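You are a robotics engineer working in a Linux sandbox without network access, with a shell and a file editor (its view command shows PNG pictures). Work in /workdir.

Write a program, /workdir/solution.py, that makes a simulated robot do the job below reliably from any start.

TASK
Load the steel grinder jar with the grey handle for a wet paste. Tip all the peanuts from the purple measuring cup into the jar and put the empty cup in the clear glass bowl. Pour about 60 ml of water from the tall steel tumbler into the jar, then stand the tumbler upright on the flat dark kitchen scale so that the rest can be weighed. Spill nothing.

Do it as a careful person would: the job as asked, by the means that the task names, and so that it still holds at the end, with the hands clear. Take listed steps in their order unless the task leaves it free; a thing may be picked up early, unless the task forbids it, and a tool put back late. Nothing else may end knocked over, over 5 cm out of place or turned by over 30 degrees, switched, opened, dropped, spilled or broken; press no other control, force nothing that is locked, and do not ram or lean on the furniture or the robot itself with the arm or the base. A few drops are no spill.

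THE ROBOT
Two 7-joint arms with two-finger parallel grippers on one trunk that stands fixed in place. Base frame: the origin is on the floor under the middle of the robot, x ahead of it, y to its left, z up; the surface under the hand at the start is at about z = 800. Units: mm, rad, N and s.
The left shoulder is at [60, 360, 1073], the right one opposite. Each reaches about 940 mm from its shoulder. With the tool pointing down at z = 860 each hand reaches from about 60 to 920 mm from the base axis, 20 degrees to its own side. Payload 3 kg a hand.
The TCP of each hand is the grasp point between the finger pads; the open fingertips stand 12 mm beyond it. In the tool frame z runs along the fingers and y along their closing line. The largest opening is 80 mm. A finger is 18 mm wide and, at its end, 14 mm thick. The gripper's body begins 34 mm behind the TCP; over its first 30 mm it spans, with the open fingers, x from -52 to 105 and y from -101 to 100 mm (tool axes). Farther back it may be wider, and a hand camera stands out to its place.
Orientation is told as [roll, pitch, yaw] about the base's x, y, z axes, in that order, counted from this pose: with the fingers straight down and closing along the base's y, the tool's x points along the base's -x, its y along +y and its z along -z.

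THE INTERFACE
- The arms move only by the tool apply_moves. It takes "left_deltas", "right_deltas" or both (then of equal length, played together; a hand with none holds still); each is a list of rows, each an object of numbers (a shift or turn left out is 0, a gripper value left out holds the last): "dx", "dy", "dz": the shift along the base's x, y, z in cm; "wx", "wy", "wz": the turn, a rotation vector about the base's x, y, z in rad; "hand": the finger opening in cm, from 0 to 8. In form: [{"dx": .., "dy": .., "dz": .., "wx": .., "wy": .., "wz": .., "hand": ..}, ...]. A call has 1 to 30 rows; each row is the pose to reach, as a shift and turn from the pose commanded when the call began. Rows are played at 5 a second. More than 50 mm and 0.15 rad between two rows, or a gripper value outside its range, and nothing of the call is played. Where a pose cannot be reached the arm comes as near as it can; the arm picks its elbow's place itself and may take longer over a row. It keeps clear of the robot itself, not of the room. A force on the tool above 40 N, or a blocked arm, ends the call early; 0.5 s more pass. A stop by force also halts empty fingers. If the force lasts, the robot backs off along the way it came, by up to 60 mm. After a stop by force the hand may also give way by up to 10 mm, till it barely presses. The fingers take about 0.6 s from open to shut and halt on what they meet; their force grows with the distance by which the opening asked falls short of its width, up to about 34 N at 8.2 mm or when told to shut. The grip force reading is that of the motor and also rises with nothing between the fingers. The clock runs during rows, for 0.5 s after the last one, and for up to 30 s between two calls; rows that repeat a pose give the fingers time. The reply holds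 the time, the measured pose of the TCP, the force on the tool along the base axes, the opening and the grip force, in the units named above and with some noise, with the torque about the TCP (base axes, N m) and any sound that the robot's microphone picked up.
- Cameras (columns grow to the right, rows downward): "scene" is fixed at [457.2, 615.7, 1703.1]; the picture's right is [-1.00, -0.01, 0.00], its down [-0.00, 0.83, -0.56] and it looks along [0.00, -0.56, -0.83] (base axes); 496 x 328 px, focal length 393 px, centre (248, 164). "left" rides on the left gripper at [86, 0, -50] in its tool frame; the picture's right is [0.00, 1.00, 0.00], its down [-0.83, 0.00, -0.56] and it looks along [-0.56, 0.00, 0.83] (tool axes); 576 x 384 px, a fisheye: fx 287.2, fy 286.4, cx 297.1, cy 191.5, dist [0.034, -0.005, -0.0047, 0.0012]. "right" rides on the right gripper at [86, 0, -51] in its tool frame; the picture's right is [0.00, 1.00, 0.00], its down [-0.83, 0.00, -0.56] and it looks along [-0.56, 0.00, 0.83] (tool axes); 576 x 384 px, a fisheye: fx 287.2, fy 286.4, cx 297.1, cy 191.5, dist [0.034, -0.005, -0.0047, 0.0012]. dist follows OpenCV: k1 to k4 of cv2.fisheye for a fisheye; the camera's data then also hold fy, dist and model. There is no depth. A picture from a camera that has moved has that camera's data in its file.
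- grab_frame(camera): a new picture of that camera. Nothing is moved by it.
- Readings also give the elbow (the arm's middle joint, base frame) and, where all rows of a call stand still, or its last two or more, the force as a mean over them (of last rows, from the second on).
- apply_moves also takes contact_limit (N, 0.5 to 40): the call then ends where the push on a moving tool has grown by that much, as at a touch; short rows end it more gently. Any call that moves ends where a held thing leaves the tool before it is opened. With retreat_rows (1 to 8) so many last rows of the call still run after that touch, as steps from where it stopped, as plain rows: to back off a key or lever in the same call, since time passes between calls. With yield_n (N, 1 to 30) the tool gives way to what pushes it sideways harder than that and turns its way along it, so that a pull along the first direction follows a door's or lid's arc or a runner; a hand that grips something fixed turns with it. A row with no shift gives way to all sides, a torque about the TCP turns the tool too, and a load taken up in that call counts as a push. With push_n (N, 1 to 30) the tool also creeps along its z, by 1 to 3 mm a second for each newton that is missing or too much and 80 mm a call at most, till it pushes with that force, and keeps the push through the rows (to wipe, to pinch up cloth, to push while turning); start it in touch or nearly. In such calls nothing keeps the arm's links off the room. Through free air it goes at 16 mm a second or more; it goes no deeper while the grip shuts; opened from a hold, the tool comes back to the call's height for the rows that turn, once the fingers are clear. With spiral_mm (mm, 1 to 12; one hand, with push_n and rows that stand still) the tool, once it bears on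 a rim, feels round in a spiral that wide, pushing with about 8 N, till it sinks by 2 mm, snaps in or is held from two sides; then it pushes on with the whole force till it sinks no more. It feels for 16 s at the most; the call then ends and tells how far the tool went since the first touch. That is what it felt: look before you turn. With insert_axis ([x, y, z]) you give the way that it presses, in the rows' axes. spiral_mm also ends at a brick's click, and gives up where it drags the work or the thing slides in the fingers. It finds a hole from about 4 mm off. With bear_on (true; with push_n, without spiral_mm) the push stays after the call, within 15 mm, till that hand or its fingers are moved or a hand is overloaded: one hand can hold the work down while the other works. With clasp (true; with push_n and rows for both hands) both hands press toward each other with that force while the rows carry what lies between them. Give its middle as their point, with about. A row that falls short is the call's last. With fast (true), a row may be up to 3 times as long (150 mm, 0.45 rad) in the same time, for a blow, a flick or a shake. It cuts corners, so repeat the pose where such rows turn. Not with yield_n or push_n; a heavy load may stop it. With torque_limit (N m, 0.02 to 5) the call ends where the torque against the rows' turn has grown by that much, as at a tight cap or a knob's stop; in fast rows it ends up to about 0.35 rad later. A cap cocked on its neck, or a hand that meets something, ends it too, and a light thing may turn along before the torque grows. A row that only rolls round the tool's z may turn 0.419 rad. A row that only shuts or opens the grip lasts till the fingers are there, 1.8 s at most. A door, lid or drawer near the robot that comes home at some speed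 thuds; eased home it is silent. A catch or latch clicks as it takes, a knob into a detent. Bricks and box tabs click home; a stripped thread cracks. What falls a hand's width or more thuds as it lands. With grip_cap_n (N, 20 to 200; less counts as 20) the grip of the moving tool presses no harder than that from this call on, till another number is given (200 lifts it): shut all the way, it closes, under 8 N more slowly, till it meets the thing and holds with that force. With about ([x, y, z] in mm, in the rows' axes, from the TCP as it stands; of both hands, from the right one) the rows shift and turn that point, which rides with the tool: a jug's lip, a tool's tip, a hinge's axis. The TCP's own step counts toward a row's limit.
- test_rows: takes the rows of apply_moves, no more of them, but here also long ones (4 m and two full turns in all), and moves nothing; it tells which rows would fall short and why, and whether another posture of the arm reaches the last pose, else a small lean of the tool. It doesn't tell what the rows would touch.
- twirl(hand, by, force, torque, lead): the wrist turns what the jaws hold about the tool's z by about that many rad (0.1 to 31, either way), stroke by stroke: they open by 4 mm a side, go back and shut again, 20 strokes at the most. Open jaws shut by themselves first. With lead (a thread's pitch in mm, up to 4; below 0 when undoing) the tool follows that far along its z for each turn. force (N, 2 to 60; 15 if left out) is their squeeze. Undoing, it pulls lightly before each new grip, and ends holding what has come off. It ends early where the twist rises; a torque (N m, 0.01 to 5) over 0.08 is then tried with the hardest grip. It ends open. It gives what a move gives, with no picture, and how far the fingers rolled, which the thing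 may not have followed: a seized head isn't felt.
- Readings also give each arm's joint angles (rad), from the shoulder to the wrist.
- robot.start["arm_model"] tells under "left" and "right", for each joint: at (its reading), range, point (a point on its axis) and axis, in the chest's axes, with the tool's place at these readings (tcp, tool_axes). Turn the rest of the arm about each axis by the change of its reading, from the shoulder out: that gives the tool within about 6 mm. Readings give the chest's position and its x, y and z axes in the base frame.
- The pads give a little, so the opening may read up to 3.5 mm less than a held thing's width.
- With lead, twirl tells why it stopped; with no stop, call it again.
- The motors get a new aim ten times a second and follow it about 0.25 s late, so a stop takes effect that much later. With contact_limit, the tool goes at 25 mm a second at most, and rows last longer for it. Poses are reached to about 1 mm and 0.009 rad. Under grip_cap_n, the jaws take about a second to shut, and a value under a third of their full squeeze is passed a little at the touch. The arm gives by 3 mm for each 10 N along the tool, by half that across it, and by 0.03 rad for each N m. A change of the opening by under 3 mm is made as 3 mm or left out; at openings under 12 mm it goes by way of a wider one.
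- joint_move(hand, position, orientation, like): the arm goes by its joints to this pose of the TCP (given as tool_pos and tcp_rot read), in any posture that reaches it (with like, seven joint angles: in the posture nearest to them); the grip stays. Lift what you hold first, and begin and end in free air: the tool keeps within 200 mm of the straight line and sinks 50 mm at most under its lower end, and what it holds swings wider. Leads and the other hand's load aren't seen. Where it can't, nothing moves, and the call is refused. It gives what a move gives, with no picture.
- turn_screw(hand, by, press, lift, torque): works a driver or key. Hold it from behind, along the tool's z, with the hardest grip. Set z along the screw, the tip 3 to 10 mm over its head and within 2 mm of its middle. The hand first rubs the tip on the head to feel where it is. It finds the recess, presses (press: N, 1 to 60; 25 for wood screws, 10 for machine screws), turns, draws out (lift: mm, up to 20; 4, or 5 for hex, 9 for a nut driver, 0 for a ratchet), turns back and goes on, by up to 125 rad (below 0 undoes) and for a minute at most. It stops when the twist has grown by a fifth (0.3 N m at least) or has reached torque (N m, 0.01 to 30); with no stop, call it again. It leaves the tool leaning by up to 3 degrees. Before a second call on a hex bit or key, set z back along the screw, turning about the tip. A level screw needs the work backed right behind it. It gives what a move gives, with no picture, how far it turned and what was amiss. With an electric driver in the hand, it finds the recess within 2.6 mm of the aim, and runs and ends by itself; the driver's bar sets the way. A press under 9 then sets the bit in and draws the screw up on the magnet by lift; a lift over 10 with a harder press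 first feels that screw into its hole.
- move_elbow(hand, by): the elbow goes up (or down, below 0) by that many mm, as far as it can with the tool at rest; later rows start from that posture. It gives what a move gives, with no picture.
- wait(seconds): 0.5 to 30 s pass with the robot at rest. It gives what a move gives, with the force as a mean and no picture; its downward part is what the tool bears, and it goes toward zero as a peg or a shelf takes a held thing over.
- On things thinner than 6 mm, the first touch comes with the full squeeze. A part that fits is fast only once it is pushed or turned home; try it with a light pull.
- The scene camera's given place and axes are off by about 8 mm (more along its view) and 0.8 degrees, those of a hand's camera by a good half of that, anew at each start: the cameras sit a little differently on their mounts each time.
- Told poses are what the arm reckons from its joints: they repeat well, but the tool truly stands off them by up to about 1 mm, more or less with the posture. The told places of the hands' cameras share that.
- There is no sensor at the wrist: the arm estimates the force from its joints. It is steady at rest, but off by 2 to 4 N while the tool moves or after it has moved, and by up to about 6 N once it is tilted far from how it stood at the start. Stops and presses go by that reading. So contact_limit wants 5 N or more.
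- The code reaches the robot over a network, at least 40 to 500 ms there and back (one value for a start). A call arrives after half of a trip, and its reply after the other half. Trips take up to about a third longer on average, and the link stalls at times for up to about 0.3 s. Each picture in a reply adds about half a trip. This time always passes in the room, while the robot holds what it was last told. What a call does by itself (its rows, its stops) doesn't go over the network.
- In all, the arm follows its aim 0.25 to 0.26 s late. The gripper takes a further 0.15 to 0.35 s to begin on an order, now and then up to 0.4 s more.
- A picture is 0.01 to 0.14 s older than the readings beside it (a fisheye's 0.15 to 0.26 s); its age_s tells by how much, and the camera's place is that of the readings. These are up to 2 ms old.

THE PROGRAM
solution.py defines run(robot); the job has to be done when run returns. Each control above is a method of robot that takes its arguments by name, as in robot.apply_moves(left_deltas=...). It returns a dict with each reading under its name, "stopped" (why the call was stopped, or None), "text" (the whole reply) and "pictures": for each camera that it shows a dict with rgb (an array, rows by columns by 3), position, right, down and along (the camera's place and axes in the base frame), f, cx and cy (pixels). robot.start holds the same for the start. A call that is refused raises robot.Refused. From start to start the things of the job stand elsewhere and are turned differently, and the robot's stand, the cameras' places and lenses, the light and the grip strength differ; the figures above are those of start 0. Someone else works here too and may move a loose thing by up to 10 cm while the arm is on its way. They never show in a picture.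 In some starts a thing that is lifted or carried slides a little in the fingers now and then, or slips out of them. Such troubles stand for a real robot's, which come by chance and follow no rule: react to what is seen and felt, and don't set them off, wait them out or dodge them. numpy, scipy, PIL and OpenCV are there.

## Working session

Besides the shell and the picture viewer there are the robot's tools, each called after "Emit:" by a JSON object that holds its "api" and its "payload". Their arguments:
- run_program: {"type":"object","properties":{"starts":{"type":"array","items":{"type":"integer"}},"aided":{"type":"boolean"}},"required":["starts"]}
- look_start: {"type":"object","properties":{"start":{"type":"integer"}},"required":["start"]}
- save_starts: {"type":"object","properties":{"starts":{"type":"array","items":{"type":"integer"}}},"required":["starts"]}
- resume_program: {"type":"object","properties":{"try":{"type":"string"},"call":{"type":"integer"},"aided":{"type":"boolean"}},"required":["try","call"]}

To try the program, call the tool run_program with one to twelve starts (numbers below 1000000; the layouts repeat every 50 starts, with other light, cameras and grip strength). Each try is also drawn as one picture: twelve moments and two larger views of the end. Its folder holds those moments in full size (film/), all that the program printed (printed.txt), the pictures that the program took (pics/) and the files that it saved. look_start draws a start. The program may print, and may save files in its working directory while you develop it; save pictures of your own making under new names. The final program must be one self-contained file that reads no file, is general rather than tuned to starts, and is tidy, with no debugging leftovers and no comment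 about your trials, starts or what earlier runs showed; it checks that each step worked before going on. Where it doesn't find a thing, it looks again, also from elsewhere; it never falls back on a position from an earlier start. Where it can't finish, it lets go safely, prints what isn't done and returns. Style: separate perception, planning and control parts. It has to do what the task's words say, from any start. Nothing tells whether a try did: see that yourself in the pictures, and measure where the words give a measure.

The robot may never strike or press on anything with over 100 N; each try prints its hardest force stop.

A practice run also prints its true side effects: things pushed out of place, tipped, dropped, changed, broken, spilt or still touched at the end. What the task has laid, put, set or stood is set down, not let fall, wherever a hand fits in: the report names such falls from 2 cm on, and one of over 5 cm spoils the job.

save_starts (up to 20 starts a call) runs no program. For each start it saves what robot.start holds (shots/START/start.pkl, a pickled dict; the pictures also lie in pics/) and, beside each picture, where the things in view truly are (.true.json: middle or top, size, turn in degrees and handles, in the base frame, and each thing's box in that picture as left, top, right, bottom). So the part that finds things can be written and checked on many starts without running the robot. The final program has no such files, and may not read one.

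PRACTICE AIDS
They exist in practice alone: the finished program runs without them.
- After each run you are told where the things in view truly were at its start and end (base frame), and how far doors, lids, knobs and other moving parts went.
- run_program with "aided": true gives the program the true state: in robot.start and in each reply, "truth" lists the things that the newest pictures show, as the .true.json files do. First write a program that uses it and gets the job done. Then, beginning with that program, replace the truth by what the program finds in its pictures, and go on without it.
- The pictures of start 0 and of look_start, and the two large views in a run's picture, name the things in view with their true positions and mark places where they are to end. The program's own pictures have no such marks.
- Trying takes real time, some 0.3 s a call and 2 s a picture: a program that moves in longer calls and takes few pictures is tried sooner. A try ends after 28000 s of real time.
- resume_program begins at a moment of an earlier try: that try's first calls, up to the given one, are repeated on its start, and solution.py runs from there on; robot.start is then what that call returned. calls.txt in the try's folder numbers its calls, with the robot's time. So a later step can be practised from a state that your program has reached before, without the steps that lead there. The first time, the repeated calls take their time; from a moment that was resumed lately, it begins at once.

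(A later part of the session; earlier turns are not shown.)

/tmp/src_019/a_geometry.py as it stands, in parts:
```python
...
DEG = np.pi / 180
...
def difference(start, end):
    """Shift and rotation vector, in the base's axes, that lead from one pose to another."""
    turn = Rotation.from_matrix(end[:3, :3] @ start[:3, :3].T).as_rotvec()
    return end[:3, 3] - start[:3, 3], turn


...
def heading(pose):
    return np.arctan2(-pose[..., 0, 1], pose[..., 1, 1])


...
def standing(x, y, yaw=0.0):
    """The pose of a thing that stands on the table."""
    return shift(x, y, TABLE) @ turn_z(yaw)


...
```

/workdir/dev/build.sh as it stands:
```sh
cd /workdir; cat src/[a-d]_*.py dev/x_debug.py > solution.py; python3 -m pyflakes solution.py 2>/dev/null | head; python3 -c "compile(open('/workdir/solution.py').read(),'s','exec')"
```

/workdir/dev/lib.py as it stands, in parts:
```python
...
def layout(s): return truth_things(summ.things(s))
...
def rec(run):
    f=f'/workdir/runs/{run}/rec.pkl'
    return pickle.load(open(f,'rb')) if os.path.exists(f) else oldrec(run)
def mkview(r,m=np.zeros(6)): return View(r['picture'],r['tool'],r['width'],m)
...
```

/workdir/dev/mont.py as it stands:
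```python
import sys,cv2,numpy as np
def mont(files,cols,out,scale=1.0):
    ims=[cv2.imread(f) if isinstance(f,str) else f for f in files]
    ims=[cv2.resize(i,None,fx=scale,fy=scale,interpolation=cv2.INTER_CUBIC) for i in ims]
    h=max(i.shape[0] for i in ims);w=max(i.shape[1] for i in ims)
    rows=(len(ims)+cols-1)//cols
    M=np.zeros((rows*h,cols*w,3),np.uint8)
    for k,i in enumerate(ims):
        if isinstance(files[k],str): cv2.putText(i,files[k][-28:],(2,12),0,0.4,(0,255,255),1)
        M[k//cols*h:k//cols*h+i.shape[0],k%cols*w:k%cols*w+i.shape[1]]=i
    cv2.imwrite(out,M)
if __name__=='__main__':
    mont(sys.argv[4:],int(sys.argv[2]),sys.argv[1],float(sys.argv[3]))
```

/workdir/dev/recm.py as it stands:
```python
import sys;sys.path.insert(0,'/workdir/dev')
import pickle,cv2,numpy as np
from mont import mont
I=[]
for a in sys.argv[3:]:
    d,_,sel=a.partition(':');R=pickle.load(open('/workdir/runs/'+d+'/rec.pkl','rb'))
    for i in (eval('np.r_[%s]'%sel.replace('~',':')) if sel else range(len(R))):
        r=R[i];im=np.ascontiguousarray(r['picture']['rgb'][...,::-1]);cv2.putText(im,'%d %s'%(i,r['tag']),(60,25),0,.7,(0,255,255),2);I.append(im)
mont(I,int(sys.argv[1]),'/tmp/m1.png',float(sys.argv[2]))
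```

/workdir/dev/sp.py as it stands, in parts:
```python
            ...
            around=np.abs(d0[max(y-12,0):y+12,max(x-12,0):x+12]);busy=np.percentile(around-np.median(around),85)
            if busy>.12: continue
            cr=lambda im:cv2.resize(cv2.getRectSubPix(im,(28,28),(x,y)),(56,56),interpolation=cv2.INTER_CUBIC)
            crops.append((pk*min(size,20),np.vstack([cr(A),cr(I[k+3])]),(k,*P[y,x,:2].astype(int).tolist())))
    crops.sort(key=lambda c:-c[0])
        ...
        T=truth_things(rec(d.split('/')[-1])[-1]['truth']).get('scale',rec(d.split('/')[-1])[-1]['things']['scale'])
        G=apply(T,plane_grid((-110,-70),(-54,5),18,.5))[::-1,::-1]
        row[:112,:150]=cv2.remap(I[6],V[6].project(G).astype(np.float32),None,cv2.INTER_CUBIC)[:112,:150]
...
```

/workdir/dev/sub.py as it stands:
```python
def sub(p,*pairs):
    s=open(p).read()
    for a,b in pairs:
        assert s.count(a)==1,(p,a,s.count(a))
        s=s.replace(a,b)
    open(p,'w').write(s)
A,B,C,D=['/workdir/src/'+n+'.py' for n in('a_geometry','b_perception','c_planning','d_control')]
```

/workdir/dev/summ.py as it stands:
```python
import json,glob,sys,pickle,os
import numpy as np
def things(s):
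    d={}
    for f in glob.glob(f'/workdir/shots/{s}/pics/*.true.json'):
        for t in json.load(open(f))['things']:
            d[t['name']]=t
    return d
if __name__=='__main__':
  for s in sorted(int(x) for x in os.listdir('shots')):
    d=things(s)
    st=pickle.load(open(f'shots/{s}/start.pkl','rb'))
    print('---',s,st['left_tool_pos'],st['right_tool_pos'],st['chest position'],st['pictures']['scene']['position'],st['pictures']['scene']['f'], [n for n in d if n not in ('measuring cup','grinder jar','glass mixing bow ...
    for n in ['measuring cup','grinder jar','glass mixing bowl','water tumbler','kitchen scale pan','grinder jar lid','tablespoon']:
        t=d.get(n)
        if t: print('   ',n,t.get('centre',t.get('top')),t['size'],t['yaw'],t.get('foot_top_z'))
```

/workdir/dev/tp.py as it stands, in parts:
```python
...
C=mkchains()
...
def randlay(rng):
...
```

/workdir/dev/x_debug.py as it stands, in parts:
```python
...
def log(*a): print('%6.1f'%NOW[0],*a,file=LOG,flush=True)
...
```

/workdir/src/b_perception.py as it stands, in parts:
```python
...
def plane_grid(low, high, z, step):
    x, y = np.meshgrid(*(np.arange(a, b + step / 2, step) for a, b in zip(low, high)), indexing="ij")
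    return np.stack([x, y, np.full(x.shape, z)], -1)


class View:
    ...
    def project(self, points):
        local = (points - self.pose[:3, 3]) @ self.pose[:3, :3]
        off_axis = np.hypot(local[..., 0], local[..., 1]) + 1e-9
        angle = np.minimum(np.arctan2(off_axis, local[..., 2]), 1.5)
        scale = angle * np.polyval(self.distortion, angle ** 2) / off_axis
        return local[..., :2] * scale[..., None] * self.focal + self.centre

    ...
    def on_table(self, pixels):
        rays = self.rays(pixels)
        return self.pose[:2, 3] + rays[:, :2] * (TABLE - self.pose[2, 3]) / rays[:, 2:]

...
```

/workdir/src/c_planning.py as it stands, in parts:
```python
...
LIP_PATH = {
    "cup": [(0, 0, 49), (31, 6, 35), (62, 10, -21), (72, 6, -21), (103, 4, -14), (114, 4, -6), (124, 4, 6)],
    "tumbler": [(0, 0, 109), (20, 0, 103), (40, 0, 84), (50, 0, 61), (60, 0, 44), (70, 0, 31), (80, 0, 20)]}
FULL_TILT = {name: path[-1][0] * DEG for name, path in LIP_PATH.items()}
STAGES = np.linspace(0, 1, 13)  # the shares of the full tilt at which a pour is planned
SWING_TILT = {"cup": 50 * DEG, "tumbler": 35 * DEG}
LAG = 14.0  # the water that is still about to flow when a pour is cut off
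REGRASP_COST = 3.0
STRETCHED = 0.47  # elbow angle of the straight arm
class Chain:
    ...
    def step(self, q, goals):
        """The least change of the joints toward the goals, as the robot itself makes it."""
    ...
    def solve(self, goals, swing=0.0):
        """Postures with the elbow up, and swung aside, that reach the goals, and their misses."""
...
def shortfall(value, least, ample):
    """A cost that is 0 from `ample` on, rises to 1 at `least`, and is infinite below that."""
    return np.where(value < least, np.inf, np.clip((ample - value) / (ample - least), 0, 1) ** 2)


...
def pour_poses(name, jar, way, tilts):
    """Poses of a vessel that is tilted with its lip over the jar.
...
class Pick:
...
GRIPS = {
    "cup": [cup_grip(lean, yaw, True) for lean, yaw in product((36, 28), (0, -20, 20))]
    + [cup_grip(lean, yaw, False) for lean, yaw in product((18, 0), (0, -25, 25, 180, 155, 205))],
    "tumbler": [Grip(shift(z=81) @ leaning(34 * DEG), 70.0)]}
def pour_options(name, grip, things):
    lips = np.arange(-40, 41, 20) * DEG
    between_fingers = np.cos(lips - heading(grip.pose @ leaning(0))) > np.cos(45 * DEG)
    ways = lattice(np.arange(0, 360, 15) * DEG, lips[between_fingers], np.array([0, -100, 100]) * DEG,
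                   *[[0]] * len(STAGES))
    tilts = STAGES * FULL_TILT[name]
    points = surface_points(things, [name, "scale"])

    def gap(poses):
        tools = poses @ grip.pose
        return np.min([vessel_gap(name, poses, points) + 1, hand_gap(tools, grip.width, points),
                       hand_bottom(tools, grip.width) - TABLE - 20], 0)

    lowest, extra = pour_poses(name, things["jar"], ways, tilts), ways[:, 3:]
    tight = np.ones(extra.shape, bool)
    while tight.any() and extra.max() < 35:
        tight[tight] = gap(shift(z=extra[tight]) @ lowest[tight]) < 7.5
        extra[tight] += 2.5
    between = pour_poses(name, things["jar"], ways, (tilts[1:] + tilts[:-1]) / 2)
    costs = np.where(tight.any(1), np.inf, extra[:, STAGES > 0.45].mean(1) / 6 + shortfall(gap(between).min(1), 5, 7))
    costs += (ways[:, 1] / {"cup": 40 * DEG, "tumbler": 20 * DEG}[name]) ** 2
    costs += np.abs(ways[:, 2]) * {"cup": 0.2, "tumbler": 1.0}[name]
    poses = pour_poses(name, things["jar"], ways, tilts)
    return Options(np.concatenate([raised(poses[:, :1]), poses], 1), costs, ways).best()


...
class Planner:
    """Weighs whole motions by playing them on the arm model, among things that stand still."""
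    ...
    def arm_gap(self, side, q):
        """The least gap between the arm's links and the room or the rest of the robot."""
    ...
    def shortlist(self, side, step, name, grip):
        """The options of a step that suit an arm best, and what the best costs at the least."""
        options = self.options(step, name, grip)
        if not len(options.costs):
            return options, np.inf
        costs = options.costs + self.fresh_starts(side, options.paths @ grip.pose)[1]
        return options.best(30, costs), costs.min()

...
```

```bash
cd /workdir/dev && python3 sp.py 021
```

```text
021_start50 ['105. 0. 0. 0.'] [] [(1, 348, -106), (0, 925, 204), (1, 994, -129)]
021_start55 ['105. 0. 100. 1.43'] [] [(1, 1002, -22), (0, 859, 146), (2, 365, -289)]
021_start57 [' 255. 0. -100. 0.'] [] [(2, 700, -285), (1, 701, -283), (1, 932, -74)]
021_start59 ['105. 0. 100. 0.'] [] [(0, 569, 316), (1, 1005, 69), (2, 380, -334)]
021_start64 [' 255. 0. -100. 4.64'] [] [(1, 982, -102), (1, 973, 115), (1, 941, 79)]
021_start66 ['120. 0. 100. 0.'] [] [(0, 736, 13), (0, 754, 31), (1, 766, 85)]
021_start67 ['105. 0. 100. 0.'] [] [(2, 988, -219), (0, 928, 101), (1, 895, -141)]
021_start69 ['120. 0. 100. 4.29'] [] [(0, 909, 235), (1, 495, 20), (0, 937, 11)]
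```

View /tmp/m1.png

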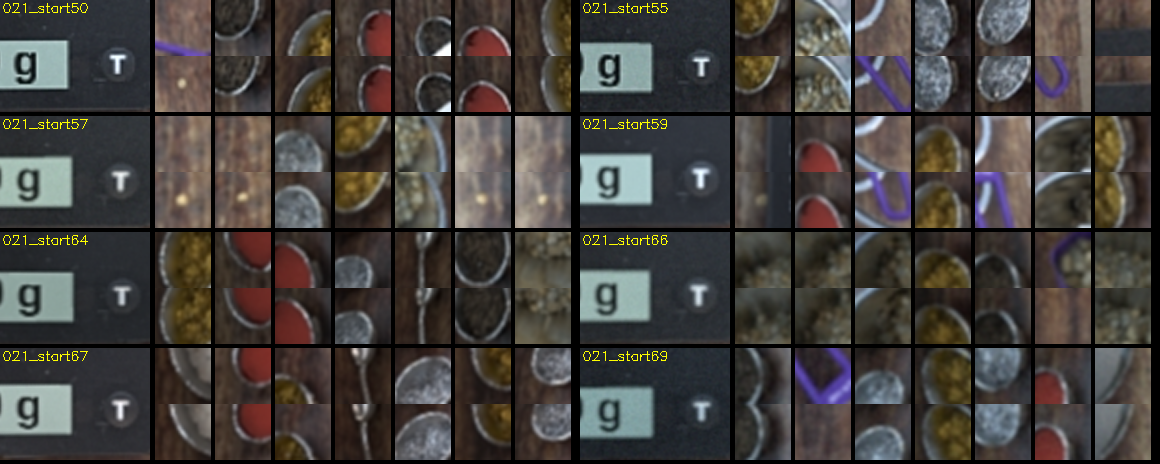

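```bash
cd /workdir/dev && cat > t31.py <<'EOF'
from lib import *
for run in ('021_start50','021_start64','021_start69'):
    R=pickle.load(open(f'/workdir/runs/{run}/ins.pkl','rb'));V=[mkview(r,r['mount']) for r in R]
    print(run,[np.r_[difference(V[k].pose,V[k+3].pose)].round(3) for k in range(3)])
    Q=rec(run);a,b=Q[5]['truth'],Q[-1]['truth']
    print([(n,a[n].get('centre'),b[n].get('centre')) for n in a if a[n].get('centre')!=b[n].get('centre')])
    px=np.array([[20.,100],[288,10],[500,40],[288,190]]);v=V[0]
    print(v.project(np.c_[v.on_table(px),[800]*4])-px)
R=pickle.load(open(f'/workdir/runs/021_start50/ins.pkl','rb'))
mont([np.ascontiguousarray(R[k]['picture']['rgb'][...,::-1]) for k in (0,3)],2,'/tmp/m1.png',1.0)
EOF
python3 t31.py
```

```text
021_start50 [array([ 0.11,  0.1 ,  0.79,  0.  , -0.  ,  0.  ]), array([-0.19,  0.1 , -0.31,  0.  , -0.  ,  0.  ]), array([ 0.21,  0.1 ,  0.49,  0.  , -0.  ,  0.  ])]
[('measuring cup', [368.0, -65.0, 817.0], [357.0, -323.0, 825.0]), ('dough ball', [599.0, -536.0, 816.0], [664.0, -501.0, 817.0])]
[[-0. -0.]
 [-0. -0.]
 [ 0. -0.]
 [-0. -0.]]
021_start64 [array([-0.2 ,  1.01, -0.3 , -0.  , -0.  , -0.01]), array([ 0.31, -0.3 , -0.5 ,  0.  ,  0.  , -0.01]), array([ 0.41, -0.2 , -0.5 ,  0.  ,  0.  , -0.01])]
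[('measuring cup', [364.0, -33.0, 817.0], [367.0, -297.0, 826.0]), ('dough ball', [599.0, -537.0, 816.0], [664.0, -501.0, 817.0])]
[[-0. -0.]
 [-0. -0.]
 [ 0. -0.]
 [-0. -0.]]
021_start69 [array([-0.09, -0.09,  0.  , -0.  ,  0.  ,  0.  ]), array([ 0.21, -0.4 ,  0.1 , -0.  ,  0.  ,  0.  ]), array([ 0.01, -0.5 ,  0.  , -0.  , -0.  ,  0.  ])]
[('measuring cup', [495.0, 31.0, 817.0], [358.0, -288.0, 823.0]), ('dough ball', [599.0, -487.0, 816.0], [664.0, -451.0, 817.0])]
[[-0. -0.]
 [-0. -0.]
 [ 0. -0.]
 [-0. -0.]]
```

View /tmp/m1.png

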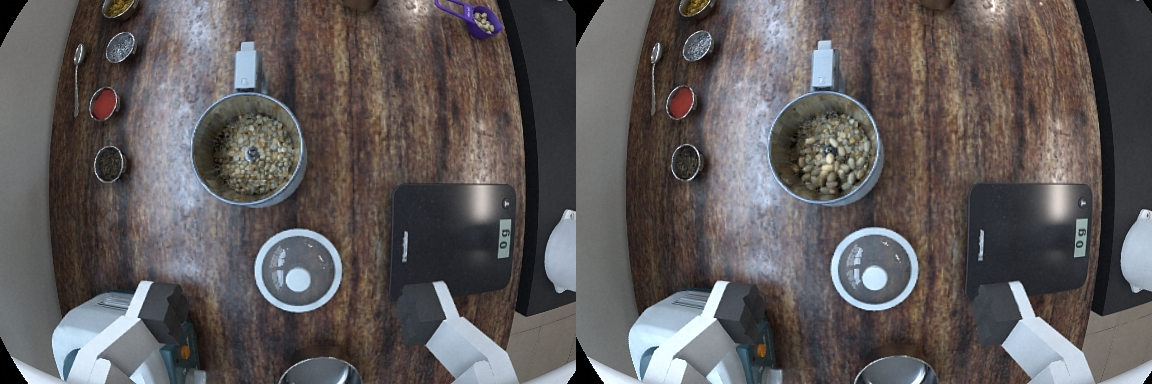

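```bash
cd /workdir/dev && cat > e4.py <<'EOF'
from sub import *
sub(C,("extra[:, STAGES > 0.45].mean(1) / 6","extra[:, 6:11].mean(1) / 6"))
sub('/workdir/dev/sp.py',("            if busy>.12: continue\n","            if busy>.12: continue\n            pk/=1+(np.log(a[max(y-5,0):y+6,max(x-5,0):x+6]+20).std()/.1)**4\n"),
("plane_grid((-110,-70),(-54,5),18,.5)","plane_grid((-110,-37),(-54,38),18,.5)"))
EOF
python3 e4.py; (timeout 570 python3 tp.py 100 114 > /tmp/a.txt & timeout 570 python3 tp.py 138 152 > /tmp/b.txt; wait); cat /tmp/a.txt /tmp/b.txt | sed 's/lean//g; s/yaw//g'
```

```text
100 | r 36 20 c8.3 pour[255, 20, -100, 0]4.2 goal1.2 | l 34 -0 c0.5 pour[60, 0, 0, 0]0.3 goal0.2 39s
101 | l 36 -0 c6.7 pour[105, 0, 100, 0]1.3 goal4.1 | l 34 -0 c1.6 pour[75, 20, 0, 0]1.3 goal0.2 29s
102 NOPICK NOPICK 26s
103 | l 36 -0 c3.8 pour[120, 0, 100, 0]1.7 goal1.4 | l 34 -0 c0.5 pour[60, 0, 0, 0]0.3 goal0.2 32s
104 | l 0 180 c0.0 table4.0 | l 36 -0 c3.6 pour[135, 0, 100, 4]1.6 goal1.1 | l 34 -0 c0.5 pour[60, 0, 0, 0]0.3 goal0.2 72s
105 | l 36 -0 c3.6 pour[120, 0, 100, 6]2.2 goal0.9 | l 34 -0 c1.7 pour[75, 20, 0, 0]1.4 goal0.2 36s
106 | l 36 -0 c6.6 pour[120, 0, 100, 5]1.6 goal4.2 | l 34 -0 c0.5 pour[45, 0, 0, 0]0.3 goal0.2 39s
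107 | l 36 -0 c3.2 pour[105, 0, 100, 0]1.7 goal0.9 | l 34 -0 c1.1 pour[255, 0, 0, 1]0.8 goal0.2 24s
108 | r 36 -0 c4.0 pour[255, 0, -100, 0]1.3 goal1.8 | l 34 -0 c0.5 pour[60, 0, 0, 0]0.2 goal0.2 40s
109 | r 36 -0 c10.2 pour[165, -20, 100, 20]4.7 goal4.6 | r 34 -0 c0.4 pour[300, 0, 0, 0]0.2 goal0.2 36s
110 | l 36 20 c6.7 pour[105, 20, 100, 5]2.9 goal0.9 | l 34 -0 c0.5 pour[75, 0, 0, 0]0.2 goal0.2 38s
111 | l 36 -0 c5.9 pour[105, 0, 100, 0]1.4 goal3.6 | l 34 -0 c1.2 pour[255, 0, 0, 1]0.9 goal0.2 35s
112 | l 36 -0 c3.3 pour[120, 0, 100, 0]1.3 goal1.2 | l 34 -0 c0.6 pour[60, 0, 0, 0]0.3 goal0.2 38s
113 | l 36 -0 c6.9 pour[105, 0, 100, 0]1.4 table1.5 | r 28 -0 c1.0 goal0.8 | l 34 -0 c1.5 pour[255, 0, 0, 0]1.1 goal0.2 38s
138 | l 36 -0 c7.3 pour[105, 0, 100, 2]1.9 table2.0 | r 28 -0 c0.9 goal0.8 | l 34 -0 c1.6 pour[75, 20, 0, 0]1.3 goal0.2 35s
139 | l 28 20 c10.4 pour[120, 20, 100, 10]4.2 table1.5 | r 28 -0 c0.9 goal0.8 | l 34 -0 c0.5 pour[75, 0, 0, 0]0.3 goal0.2 34s
140 | l 18 -155 c0.5 table6.5 | l 36 -0 c4.4 pour[105, 0, 100, 6]3.0 goal0.9 | l 34 -0 c0.7 pour[60, 0, 0, 0]0.4 goal0.2 47s
141 | l 36 -0 c4.3 pour[105, 0, 100, 4]2.5 goal1.1 | r 34 -0 c1.0 pour[300, 0, 0, 0]0.6 goal0.1 35s
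142 | l 36 -20 c7.1 pour[105, -20, 0, 0]1.3 table1.7 | r 28 -0 c1.3 goal1.1 | l 34 -0 c0.4 pour[75, 0, 0, 0]0.2 goal0.2 41s
143 | r 18 25 c2.7 table4.1 | l 36 -0 c3.9 pour[105, 0, 0, 0]1.2 goal1.7 | l 34 -0 c0.6 pour[90, 0, 0, 0]0.4 goal0.2 64s
144 | l 28 -0 c5.5 pour[105, 0, 100, 10]3.5 goal0.9 | l 34 -0 c1.0 pour[255, 0, 0, 0]0.6 goal0.2 34s
145 | l 36 -0 c6.9 pour[120, 0, 100, 5]1.5 table2.9 | r 28 -0 c2.3 goal1.7 | l 34 -0 c0.5 pour[75, 0, 0, 1]0.3 goal0.2 41s
146 | r 36 20 c6.1 pour[255, 20, -100, 3]2.4 goal2.3 | r 34 -0 c1.5 pour[300, -20, 0, 0]1.3 goal0.1 32s
147 | l 36 -0 c5.4 pour[105, 0, 100, 0]1.4 goal2.7 | l 34 -0 c0.5 pour[60, 0, 0, 0]0.3 goal0.2 34s
148 | l 36 -0 c2.9 pour[105, 0, 100, 0]1.5 goal1.0 | l 34 -0 c0.9 pour[90, 0, 0, 1]0.5 goal0.2 43s
149 | r 36 -0 c8.6 pour[270, -20, -100, 15]5.7 goal1.8 | l 34 -0 c2.7 pour[60, 20, 0, 0]1.9 goal0.3 37s
150 NOPICK NOPICK 33s
151 | l 36 -0 c6.8 pour[105, 0, 100, 0]1.4 table1.7 | r 28 -0 c1.2 goal1.0 | l 34 -0 c1.0 pour[255, 0, 0, 1]0.6 goal0.2 40s
```

```bash
cd /workdir/dev && cat > t32.py <<'EOF'
from tp import *
for s in (102,126,150):
    T=randlay(np.random.default_rng(s));print(s,{n:(*p[:2,3].round().tolist(),round(heading(p)/DEG)) for n,p in T.items()})
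for s in range(20):
    T=layout(s);print(s,T['scale'][:2,3],'jar',T['jar'][:2,3].round(),'rel',(T['jar']-T['scale'])[:2,3].round())
EOF
python3 t32.py; grep -h "has been moved\|not where" ../runs/*/printed.txt | sort | uniq -c
```

```text
102 {'scale': (460.0, 300.0, 0), 'jar': (846.0, -31.0, -99), 'bowl': (419.0, -349.0, -140), 'tumbler': (526.0, 131.0, 46), 'cup': (425.0, -5.0, 178)}
126 {'scale': (510.0, 300.0, 0), 'jar': (867.0, 96.0, -14), 'bowl': (508.0, -409.0, 175), 'tumbler': (697.0, -1.0, -76), 'cup': (577.0, -141.0, 7)}
150 {'scale': (510.0, 300.0, 0), 'jar': (855.0, 23.0, -112), 'bowl': (467.0, -389.0, -59), 'tumbler': (527.0, 91.0, 124), 'cup': (427.0, -126.0, 99)}
0 [410. 300.] jar [699. 181.] rel [ 289. -119.]
1 [410. 350.] jar [731. 111.] rel [ 321. -239.]
2 [410. 250.] jar [684.  48.] rel [ 274. -202.]
3 [460. 300.] jar [771. 139.] rel [ 311. -161.]
4 [410. 300.] jar [693. 142.] rel [ 283. -158.]
5 [460. 350.] jar [840. 201.] rel [ 380. -149.]
6 [460. 300.] jar [802.   4.] rel [ 342. -296.]
7 [410. 250.] jar [679. -48.] rel [ 269. -298.]
8 [460. 250.] jar [698.  54.] rel [ 238. -196.]
9 [460. 300.] jar [809. 102.] rel [ 349. -198.]
10 [360. 300.] jar [626. 158.] rel [ 266. -142.]
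11 [360. 300.] jar [760. -35.] rel [ 400. -335.]
12 [510. 300.] jar [842. 161.] rel [ 332. -139.]
13 [360. 300.] jar [696.  79.] rel [ 336. -221.]
14 [410. 300.] jar [707.  58.] rel [ 297. -242.]
15 [410. 300.] jar [726.  95.] rel [ 316. -205.]
16 [410. 300.] jar [707.  90.] rel [ 297. -210.]
17 [360. 300.] jar [610.  12.] rel [ 250. -288.]
18 [410. 300.] jar [758. 136.] rel [ 348. -164.]
19 [410. 350.] jar [754. 211.] rel [ 344. -139.]
      5 Trying anew: the cup has been moved.
```

```bash
cd /workdir/dev && cat > e5.py <<'EOF'
from sub import *
sub(C,("lips = np.arange(-40, 41, 20) * DEG","lips = np.arange(-60, 61, 20) * DEG"),("> np.cos(45 * DEG)","> np.cos(65 * DEG)"))
EOF
python3 e5.py; cat > t33.py <<'EOF'
from tp import *
rng=np.random.default_rng(int(sys.argv[1]))
for d in (835,850,865,880,895):
  for k in range(2):
    T=layout(6);a=rng.uniform(-28,-14)*DEG;T['jar']=standing(60+d*np.cos(a),360+d*np.sin(a),rng.uniform(0,6.28))
    P=Planner(C,T);o=[]
    for name in ('cup','tumbler'):
        for g in GRIPS[name]:
            if g.pours:
                op,c=P.shortlist('left',pour_options,name,g)
                o.append('%.1f%s'%(c,np.r_[op.ways[0][:3]/DEG,op.ways[0][9:14].mean()].round().astype(int).tolist()) if len(op.costs) else '-')
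    print(d,round(heading(T['jar'])/DEG),*o,flush=True)
EOF
(python3 t33.py 1 > /tmp/a.txt & python3 t33.py 2 > /tmp/b.txt; wait); sort /tmp/a.txt /tmp/b.txt
```

```text
835 -18 5.0[90, 20, 100, 17] 4.8[90, 0, 100, 17] 5.8[90, 40, 100, 17] - - - 5.2[75, 40, 0, 0]
835 -19 5.0[90, 20, 100, 17] 4.7[90, 0, 100, 17] 5.7[90, 40, 100, 17] - - - 4.8[60, 40, 0, 0]
835 107 - - - - - - 4.9[60, 40, 0, 0]
835 33 5.0[105, 20, 100, 17] 4.7[105, 0, 100, 17] 5.7[105, 40, 100, 17] - - - 4.6[75, 40, 0, 0]
850 -98 - - - - - - 11.2[75, 60, 0, 10]
850 147 - - - - - - 5.6[75, 40, 0, 0]
850 152 - - - - - - 9.8[60, 60, 0, 0]
850 20 - - - - - - 6.0[60, 40, 0, 0]
865 -123 - - - - - - 12.3[75, 60, 0, 9]
865 -166 - - - - - - 9.8[75, 60, 0, 0]
865 10 - - - - - - 10.1[75, 60, 0, 0]
865 54 - - - - - - 10.1[75, 60, 0, 0]
880 -119 - - - - - - -
880 -132 - - - - - - -
880 -76 - - - - - - -
880 163 - - - - - - -
895 -114 - - - - - - -
895 145 - - - - - - -
895 67 - - - - - - -
895 94 - - - - - - -
```

```bash
cd /workdir/dev && python3 -c "
from sub import *
sub(C,('extra.max() < 35:','extra.max() < 60:'))" && cat > t33.py <<'EOF'
from tp import *
rng=np.random.default_rng(1)
FULL_TILT['cup']=int(sys.argv[1])*DEG
for d in (835,850,865,880):
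  for k in range(3):
    T=layout(6);a=rng.uniform(-28,-14)*DEG;T['jar']=standing(60+d*np.cos(a),360+d*np.sin(a),rng.uniform(0,6.28))
    P=Planner(C,T);o=[]
    for name in ('cup',):
        for g in GRIPS[name][:3]:
            if g.pours:
                op,c=P.shortlist('left',pour_options,name,g)
                o.append('%.1f%s'%(c,np.r_[op.ways[0][:3]/DEG,op.ways[0][9:14].mean()].round().astype(int).tolist()) if len(op.costs) else '-')
    print(d,round(heading(T['jar'])/DEG),*o,flush=True)
EOF
(python3 t33.py 124 > /tmp/a.txt & python3 t33.py 114 > /tmp/b.txt; wait); cat /tmp/a.txt; echo; cat /tmp/b.txt
```

```text
835 -18 5.0[90, 20, 100, 17] 4.8[90, 0, 100, 17] 5.8[90, 40, 100, 17]
835 -19 5.0[90, 20, 100, 17] 4.7[90, 0, 100, 17] 5.7[90, 40, 100, 17]
835 152 6.2[105, 20, 100, 22] 5.9[105, 0, 100, 22] 6.9[105, 40, 100, 22]
850 147 - - -
850 10 7.5[120, 40, 100, 28] 6.7[120, 20, 100, 28] 8.7[120, 60, 100, 28]
850 -166 9.7[105, 40, 100, 36] 8.9[105, 20, 100, 36] 10.9[105, 60, 100, 36]
865 -76 7.3[105, 40, 100, 27] 6.6[105, 20, 100, 27] 8.6[105, 60, 100, 27]
865 163 - - -
865 145 - - -
880 94 - - -
880 101 - - -
880 -7 - - -

835 -18 5.6[90, 20, 100, 15] 5.3[90, 0, 100, 15] 6.3[90, 40, 100, 15]
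835 -19 7.8[105, 40, 100, 24] 7.0[105, 20, 100, 24] 9.0[105, 60, 100, 24]
835 152 6.3[105, 20, 100, 18] 6.0[105, 0, 100, 18] 7.0[105, 40, 100, 18]
850 147 7.9[120, 40, 100, 27] 7.1[120, 20, 100, 27] 9.1[120, 60, 100, 27]
850 10 6.6[120, 40, 100, 24] 5.9[120, 20, 100, 24] 7.9[120, 60, 100, 24]
850 -166 7.6[105, 40, 100, 31] 6.9[105, 20, 100, 31] 8.9[105, 60, 100, 31]
865 -76 6.9[105, 40, 100, 24] 6.1[105, 20, 100, 24] 8.1[105, 60, 100, 24]
865 163 - - -
865 145 - - -
880 94 - - -
880 101 - - -
880 -7 - - -
```

```bash
cd /workdir/dev && cat > e6.py <<'EOF'
from sub import *
sub(C,("(0, 0, 49), (31, 6, 35), (62, 10, -21), (72, 6, -21), (103, 4, -14), (114, 4, -6), (124, 4, 6)]","(0, 0, 49), (30, 6, 35), (60, 10, -20), (70, 6, -21), (100, 4, -15), (110, 4, -10), (120, 4, 0)]"),
('''    between = pour_poses(name, things["jar"], ways, (tilts[1:] + tilts[:-1]) / 2)
    costs = np.where(tight.any(1), np.inf, extra[:, 6:11].mean(1) / 6 + shortfall(gap(between).min(1), 5, 7))
''','''    ways = np.vstack([ways[~tight.any(1)] + np.r_[0, 0, 0, for_wrist * STAGES ** 2] for for_wrist in (0, 30)])
    between = pour_poses(name, things["jar"], ways, (tilts[1:] + tilts[:-1]) / 2)
    costs = ways[:, 3:][:, FLOWING].mean(1) / 6 + shortfall(gap(between).min(1), 5, 7)
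'''),
('''at which a pour is planned
''','''at which a pour is planned
FLOWING = slice(6, 11)  # the stages in which most comes out
'''))
EOF
python3 e6.py; (python3 t33.py 120 > /tmp/a.txt & (python3 tp.py 102 103; python3 tp.py 126 127; python3 tp.py 150 151) > /tmp/b.txt; wait); cat /tmp/a.txt; echo; cat /tmp/b.txt
```

```text
835 -18 5.0[90, 20, 100, 17] 4.8[90, 0, 100, 17] 5.8[90, 40, 100, 17]
835 -19 5.0[90, 20, 100, 17] 4.8[90, 0, 100, 17] 5.8[90, 40, 100, 17]
835 152 5.9[105, 20, 100, 22] 5.7[105, 0, 100, 22] 6.7[105, 40, 100, 22]
850 147 8.3[120, 40, 100, 30] 7.5[120, 20, 100, 30] 9.5[120, 60, 100, 30]
850 10 7.2[120, 40, 100, 26] 6.4[120, 20, 100, 26] 8.4[120, 60, 100, 26]
850 -166 - - -
865 -76 7.2[105, 40, 100, 26] 6.5[105, 20, 100, 26] 8.5[105, 60, 100, 26]
865 163 - - -
865 145 - - -
880 94 - - -
880 101 - - -
880 -7 - - -

102 NOPICK | r lean34 yaw-0 c11.0 pour[285, -60, 0, 5]10.1 goal0.3 76s
126 | l lean28 yaw-20 c13.7 pour[105, 20, 100, 34]7.4 table2.1 | r lean28 yaw-0 c0.9 goal0.8 | l lean34 yaw-0 c10.0 pour[75, 40, 0, 0]7.2 goal0.7 88s
150 | l lean0 yaw-0 c0.0 table16.2 | l lean36 yaw-20 c15.9 pour[105, 20, 100, 47]9.2 goal4.9 | l lean34 yaw-0 c13.8 pour[255, -60, 0, 6]12.4 goal0.4 154s
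```

```bash
cd /workdir/dev && cat > t34.py <<'EOF'
from tp import *
import collections
def why(T,side):
    P=Planner(C,T);ch=C[side];g=GRIPS['cup'][1 if side=='left' else 2];o=pour_options('cup',g,T)
    tools=o.paths@g.pose;res=[]
    for sw in (0,.6,-.6):
        q,miss=ch.solve(tools[:,0],sw);W=np.zeros((len(q),5));W[:,0]=miss;W[:,2:]=99
        for goals in tools.swapaxes(0,1):
            new=q
            for _ in range(3): new,miss=ch.step(new,goals)
            W[:,0]=np.maximum(W[:,0],miss);W[:,1]=np.maximum(W[:,1],np.abs(new-q)[:,:6].max(1))
            W[:,2]=np.minimum(W[:,2],np.minimum(new-ch.low,ch.high-new).min(1));W[:,3]=np.minimum(W[:,3],new[:,3]-STRETCHED);W[:,4]=np.minimum(W[:,4],P.arm_gap(side,new));q=new
        bad=np.c_[W[:,0]>3,W[:,1]>.6,W[:,2]<.06,W[:,3]<.2,W[:,4]<4]
        for k in np.flatnonzero(bad.sum(1)<=1): res.append((bad[k].argmax() if bad[k].any() else -1,o.costs[k].round(1),sw,o.ways[k][:3]/DEG,o.ways[k][-1],W[k]))
    print(collections.Counter(r[0] for r in res))
    for b in range(-1,5):
        L=[r for r in res if r[0]==b];L.sort(key=lambda r:r[5][b]*(1 if b<2 else -1))
        for r in L[:3]: print(*r)
why(randlay(np.random.default_rng(102)),'right')
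why(randlay(np.random.default_rng(126)),'left')
EOF
python3 t34.py
```

```text
Counter({np.int64(2): 19})
2 7.0 0.6 [120.  60. 100.] 35.0 [ 0.51  0.14 -0.2   0.42 33.26]
2 9.3 0.6 [120.  60. 100.] 65.0 [ 0.51  0.14 -0.2   0.44 60.68]
2 7.0 0 [120.  60. 100.] 35.0 [ 0.45  0.19 -0.28  0.43 32.81]
Counter({np.int64(2): 7, np.int64(4): 6, -1: 4})
-1 5.0 -0.6 [120.  20. 100.] 35.0 [ 1.14  0.41  0.18  0.5  49.26]
-1 5.0 0.6 [105.  20. 100.] 35.0 [ 0.58  0.28  0.06  0.58 49.26]
-1 7.3 -0.6 [120.  20. 100.] 65.0 [ 0.96  0.39  0.18  0.5  72.46]
2 5.0 0 [105.  20. 100.] 35.0 [ 0.62  0.26 -0.01  0.57 49.26]
2 7.3 0 [105.  20. 100.] 65.0 [ 0.61  0.26 -0.01  0.57 72.46]
2 7.0 0.6 [ 210.  -60. -100.] 40.0 [ 0.5   0.3  -0.92  0.53 27.1 ]
4 4.7 -0.6 [75. 20.  0.] 35.0 [0.03 0.13 0.42 0.28 1.91]
4 4.7 0 [75. 20.  0.] 35.0 [0.04 0.12 0.27 0.32 1.91]
4 7.0 -0.6 [75. 20.  0.] 65.0 [0.03 0.13 0.49 0.33 1.91]
```

```bash
cd /workdir/dev && cat > e7.py <<'EOF'
from sub import *
sub(C,
('''    ways = np.vstack([ways[~tight.any(1)] + np.r_[0, 0, 0, for_wrist * STAGES ** 2] for for_wrist in (0, 30)])
''','''    ways = ways[~tight.any(1)]
'''))
EOF
python3 e7.py; python3 recm.py 2 1.0 020_start17:7,8
```

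```text
(no output)
```

View /tmp/m1.png

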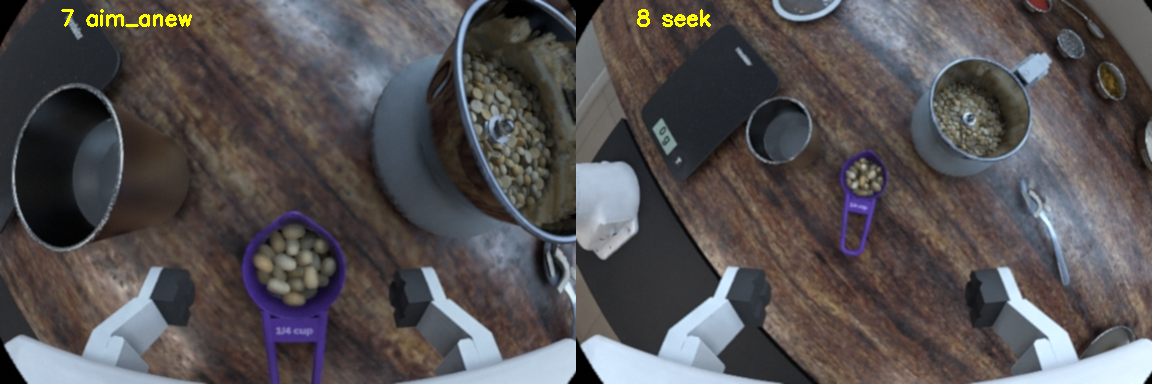

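```bash
cd /workdir && sh dev/build.sh
```

```text
(no output)
```

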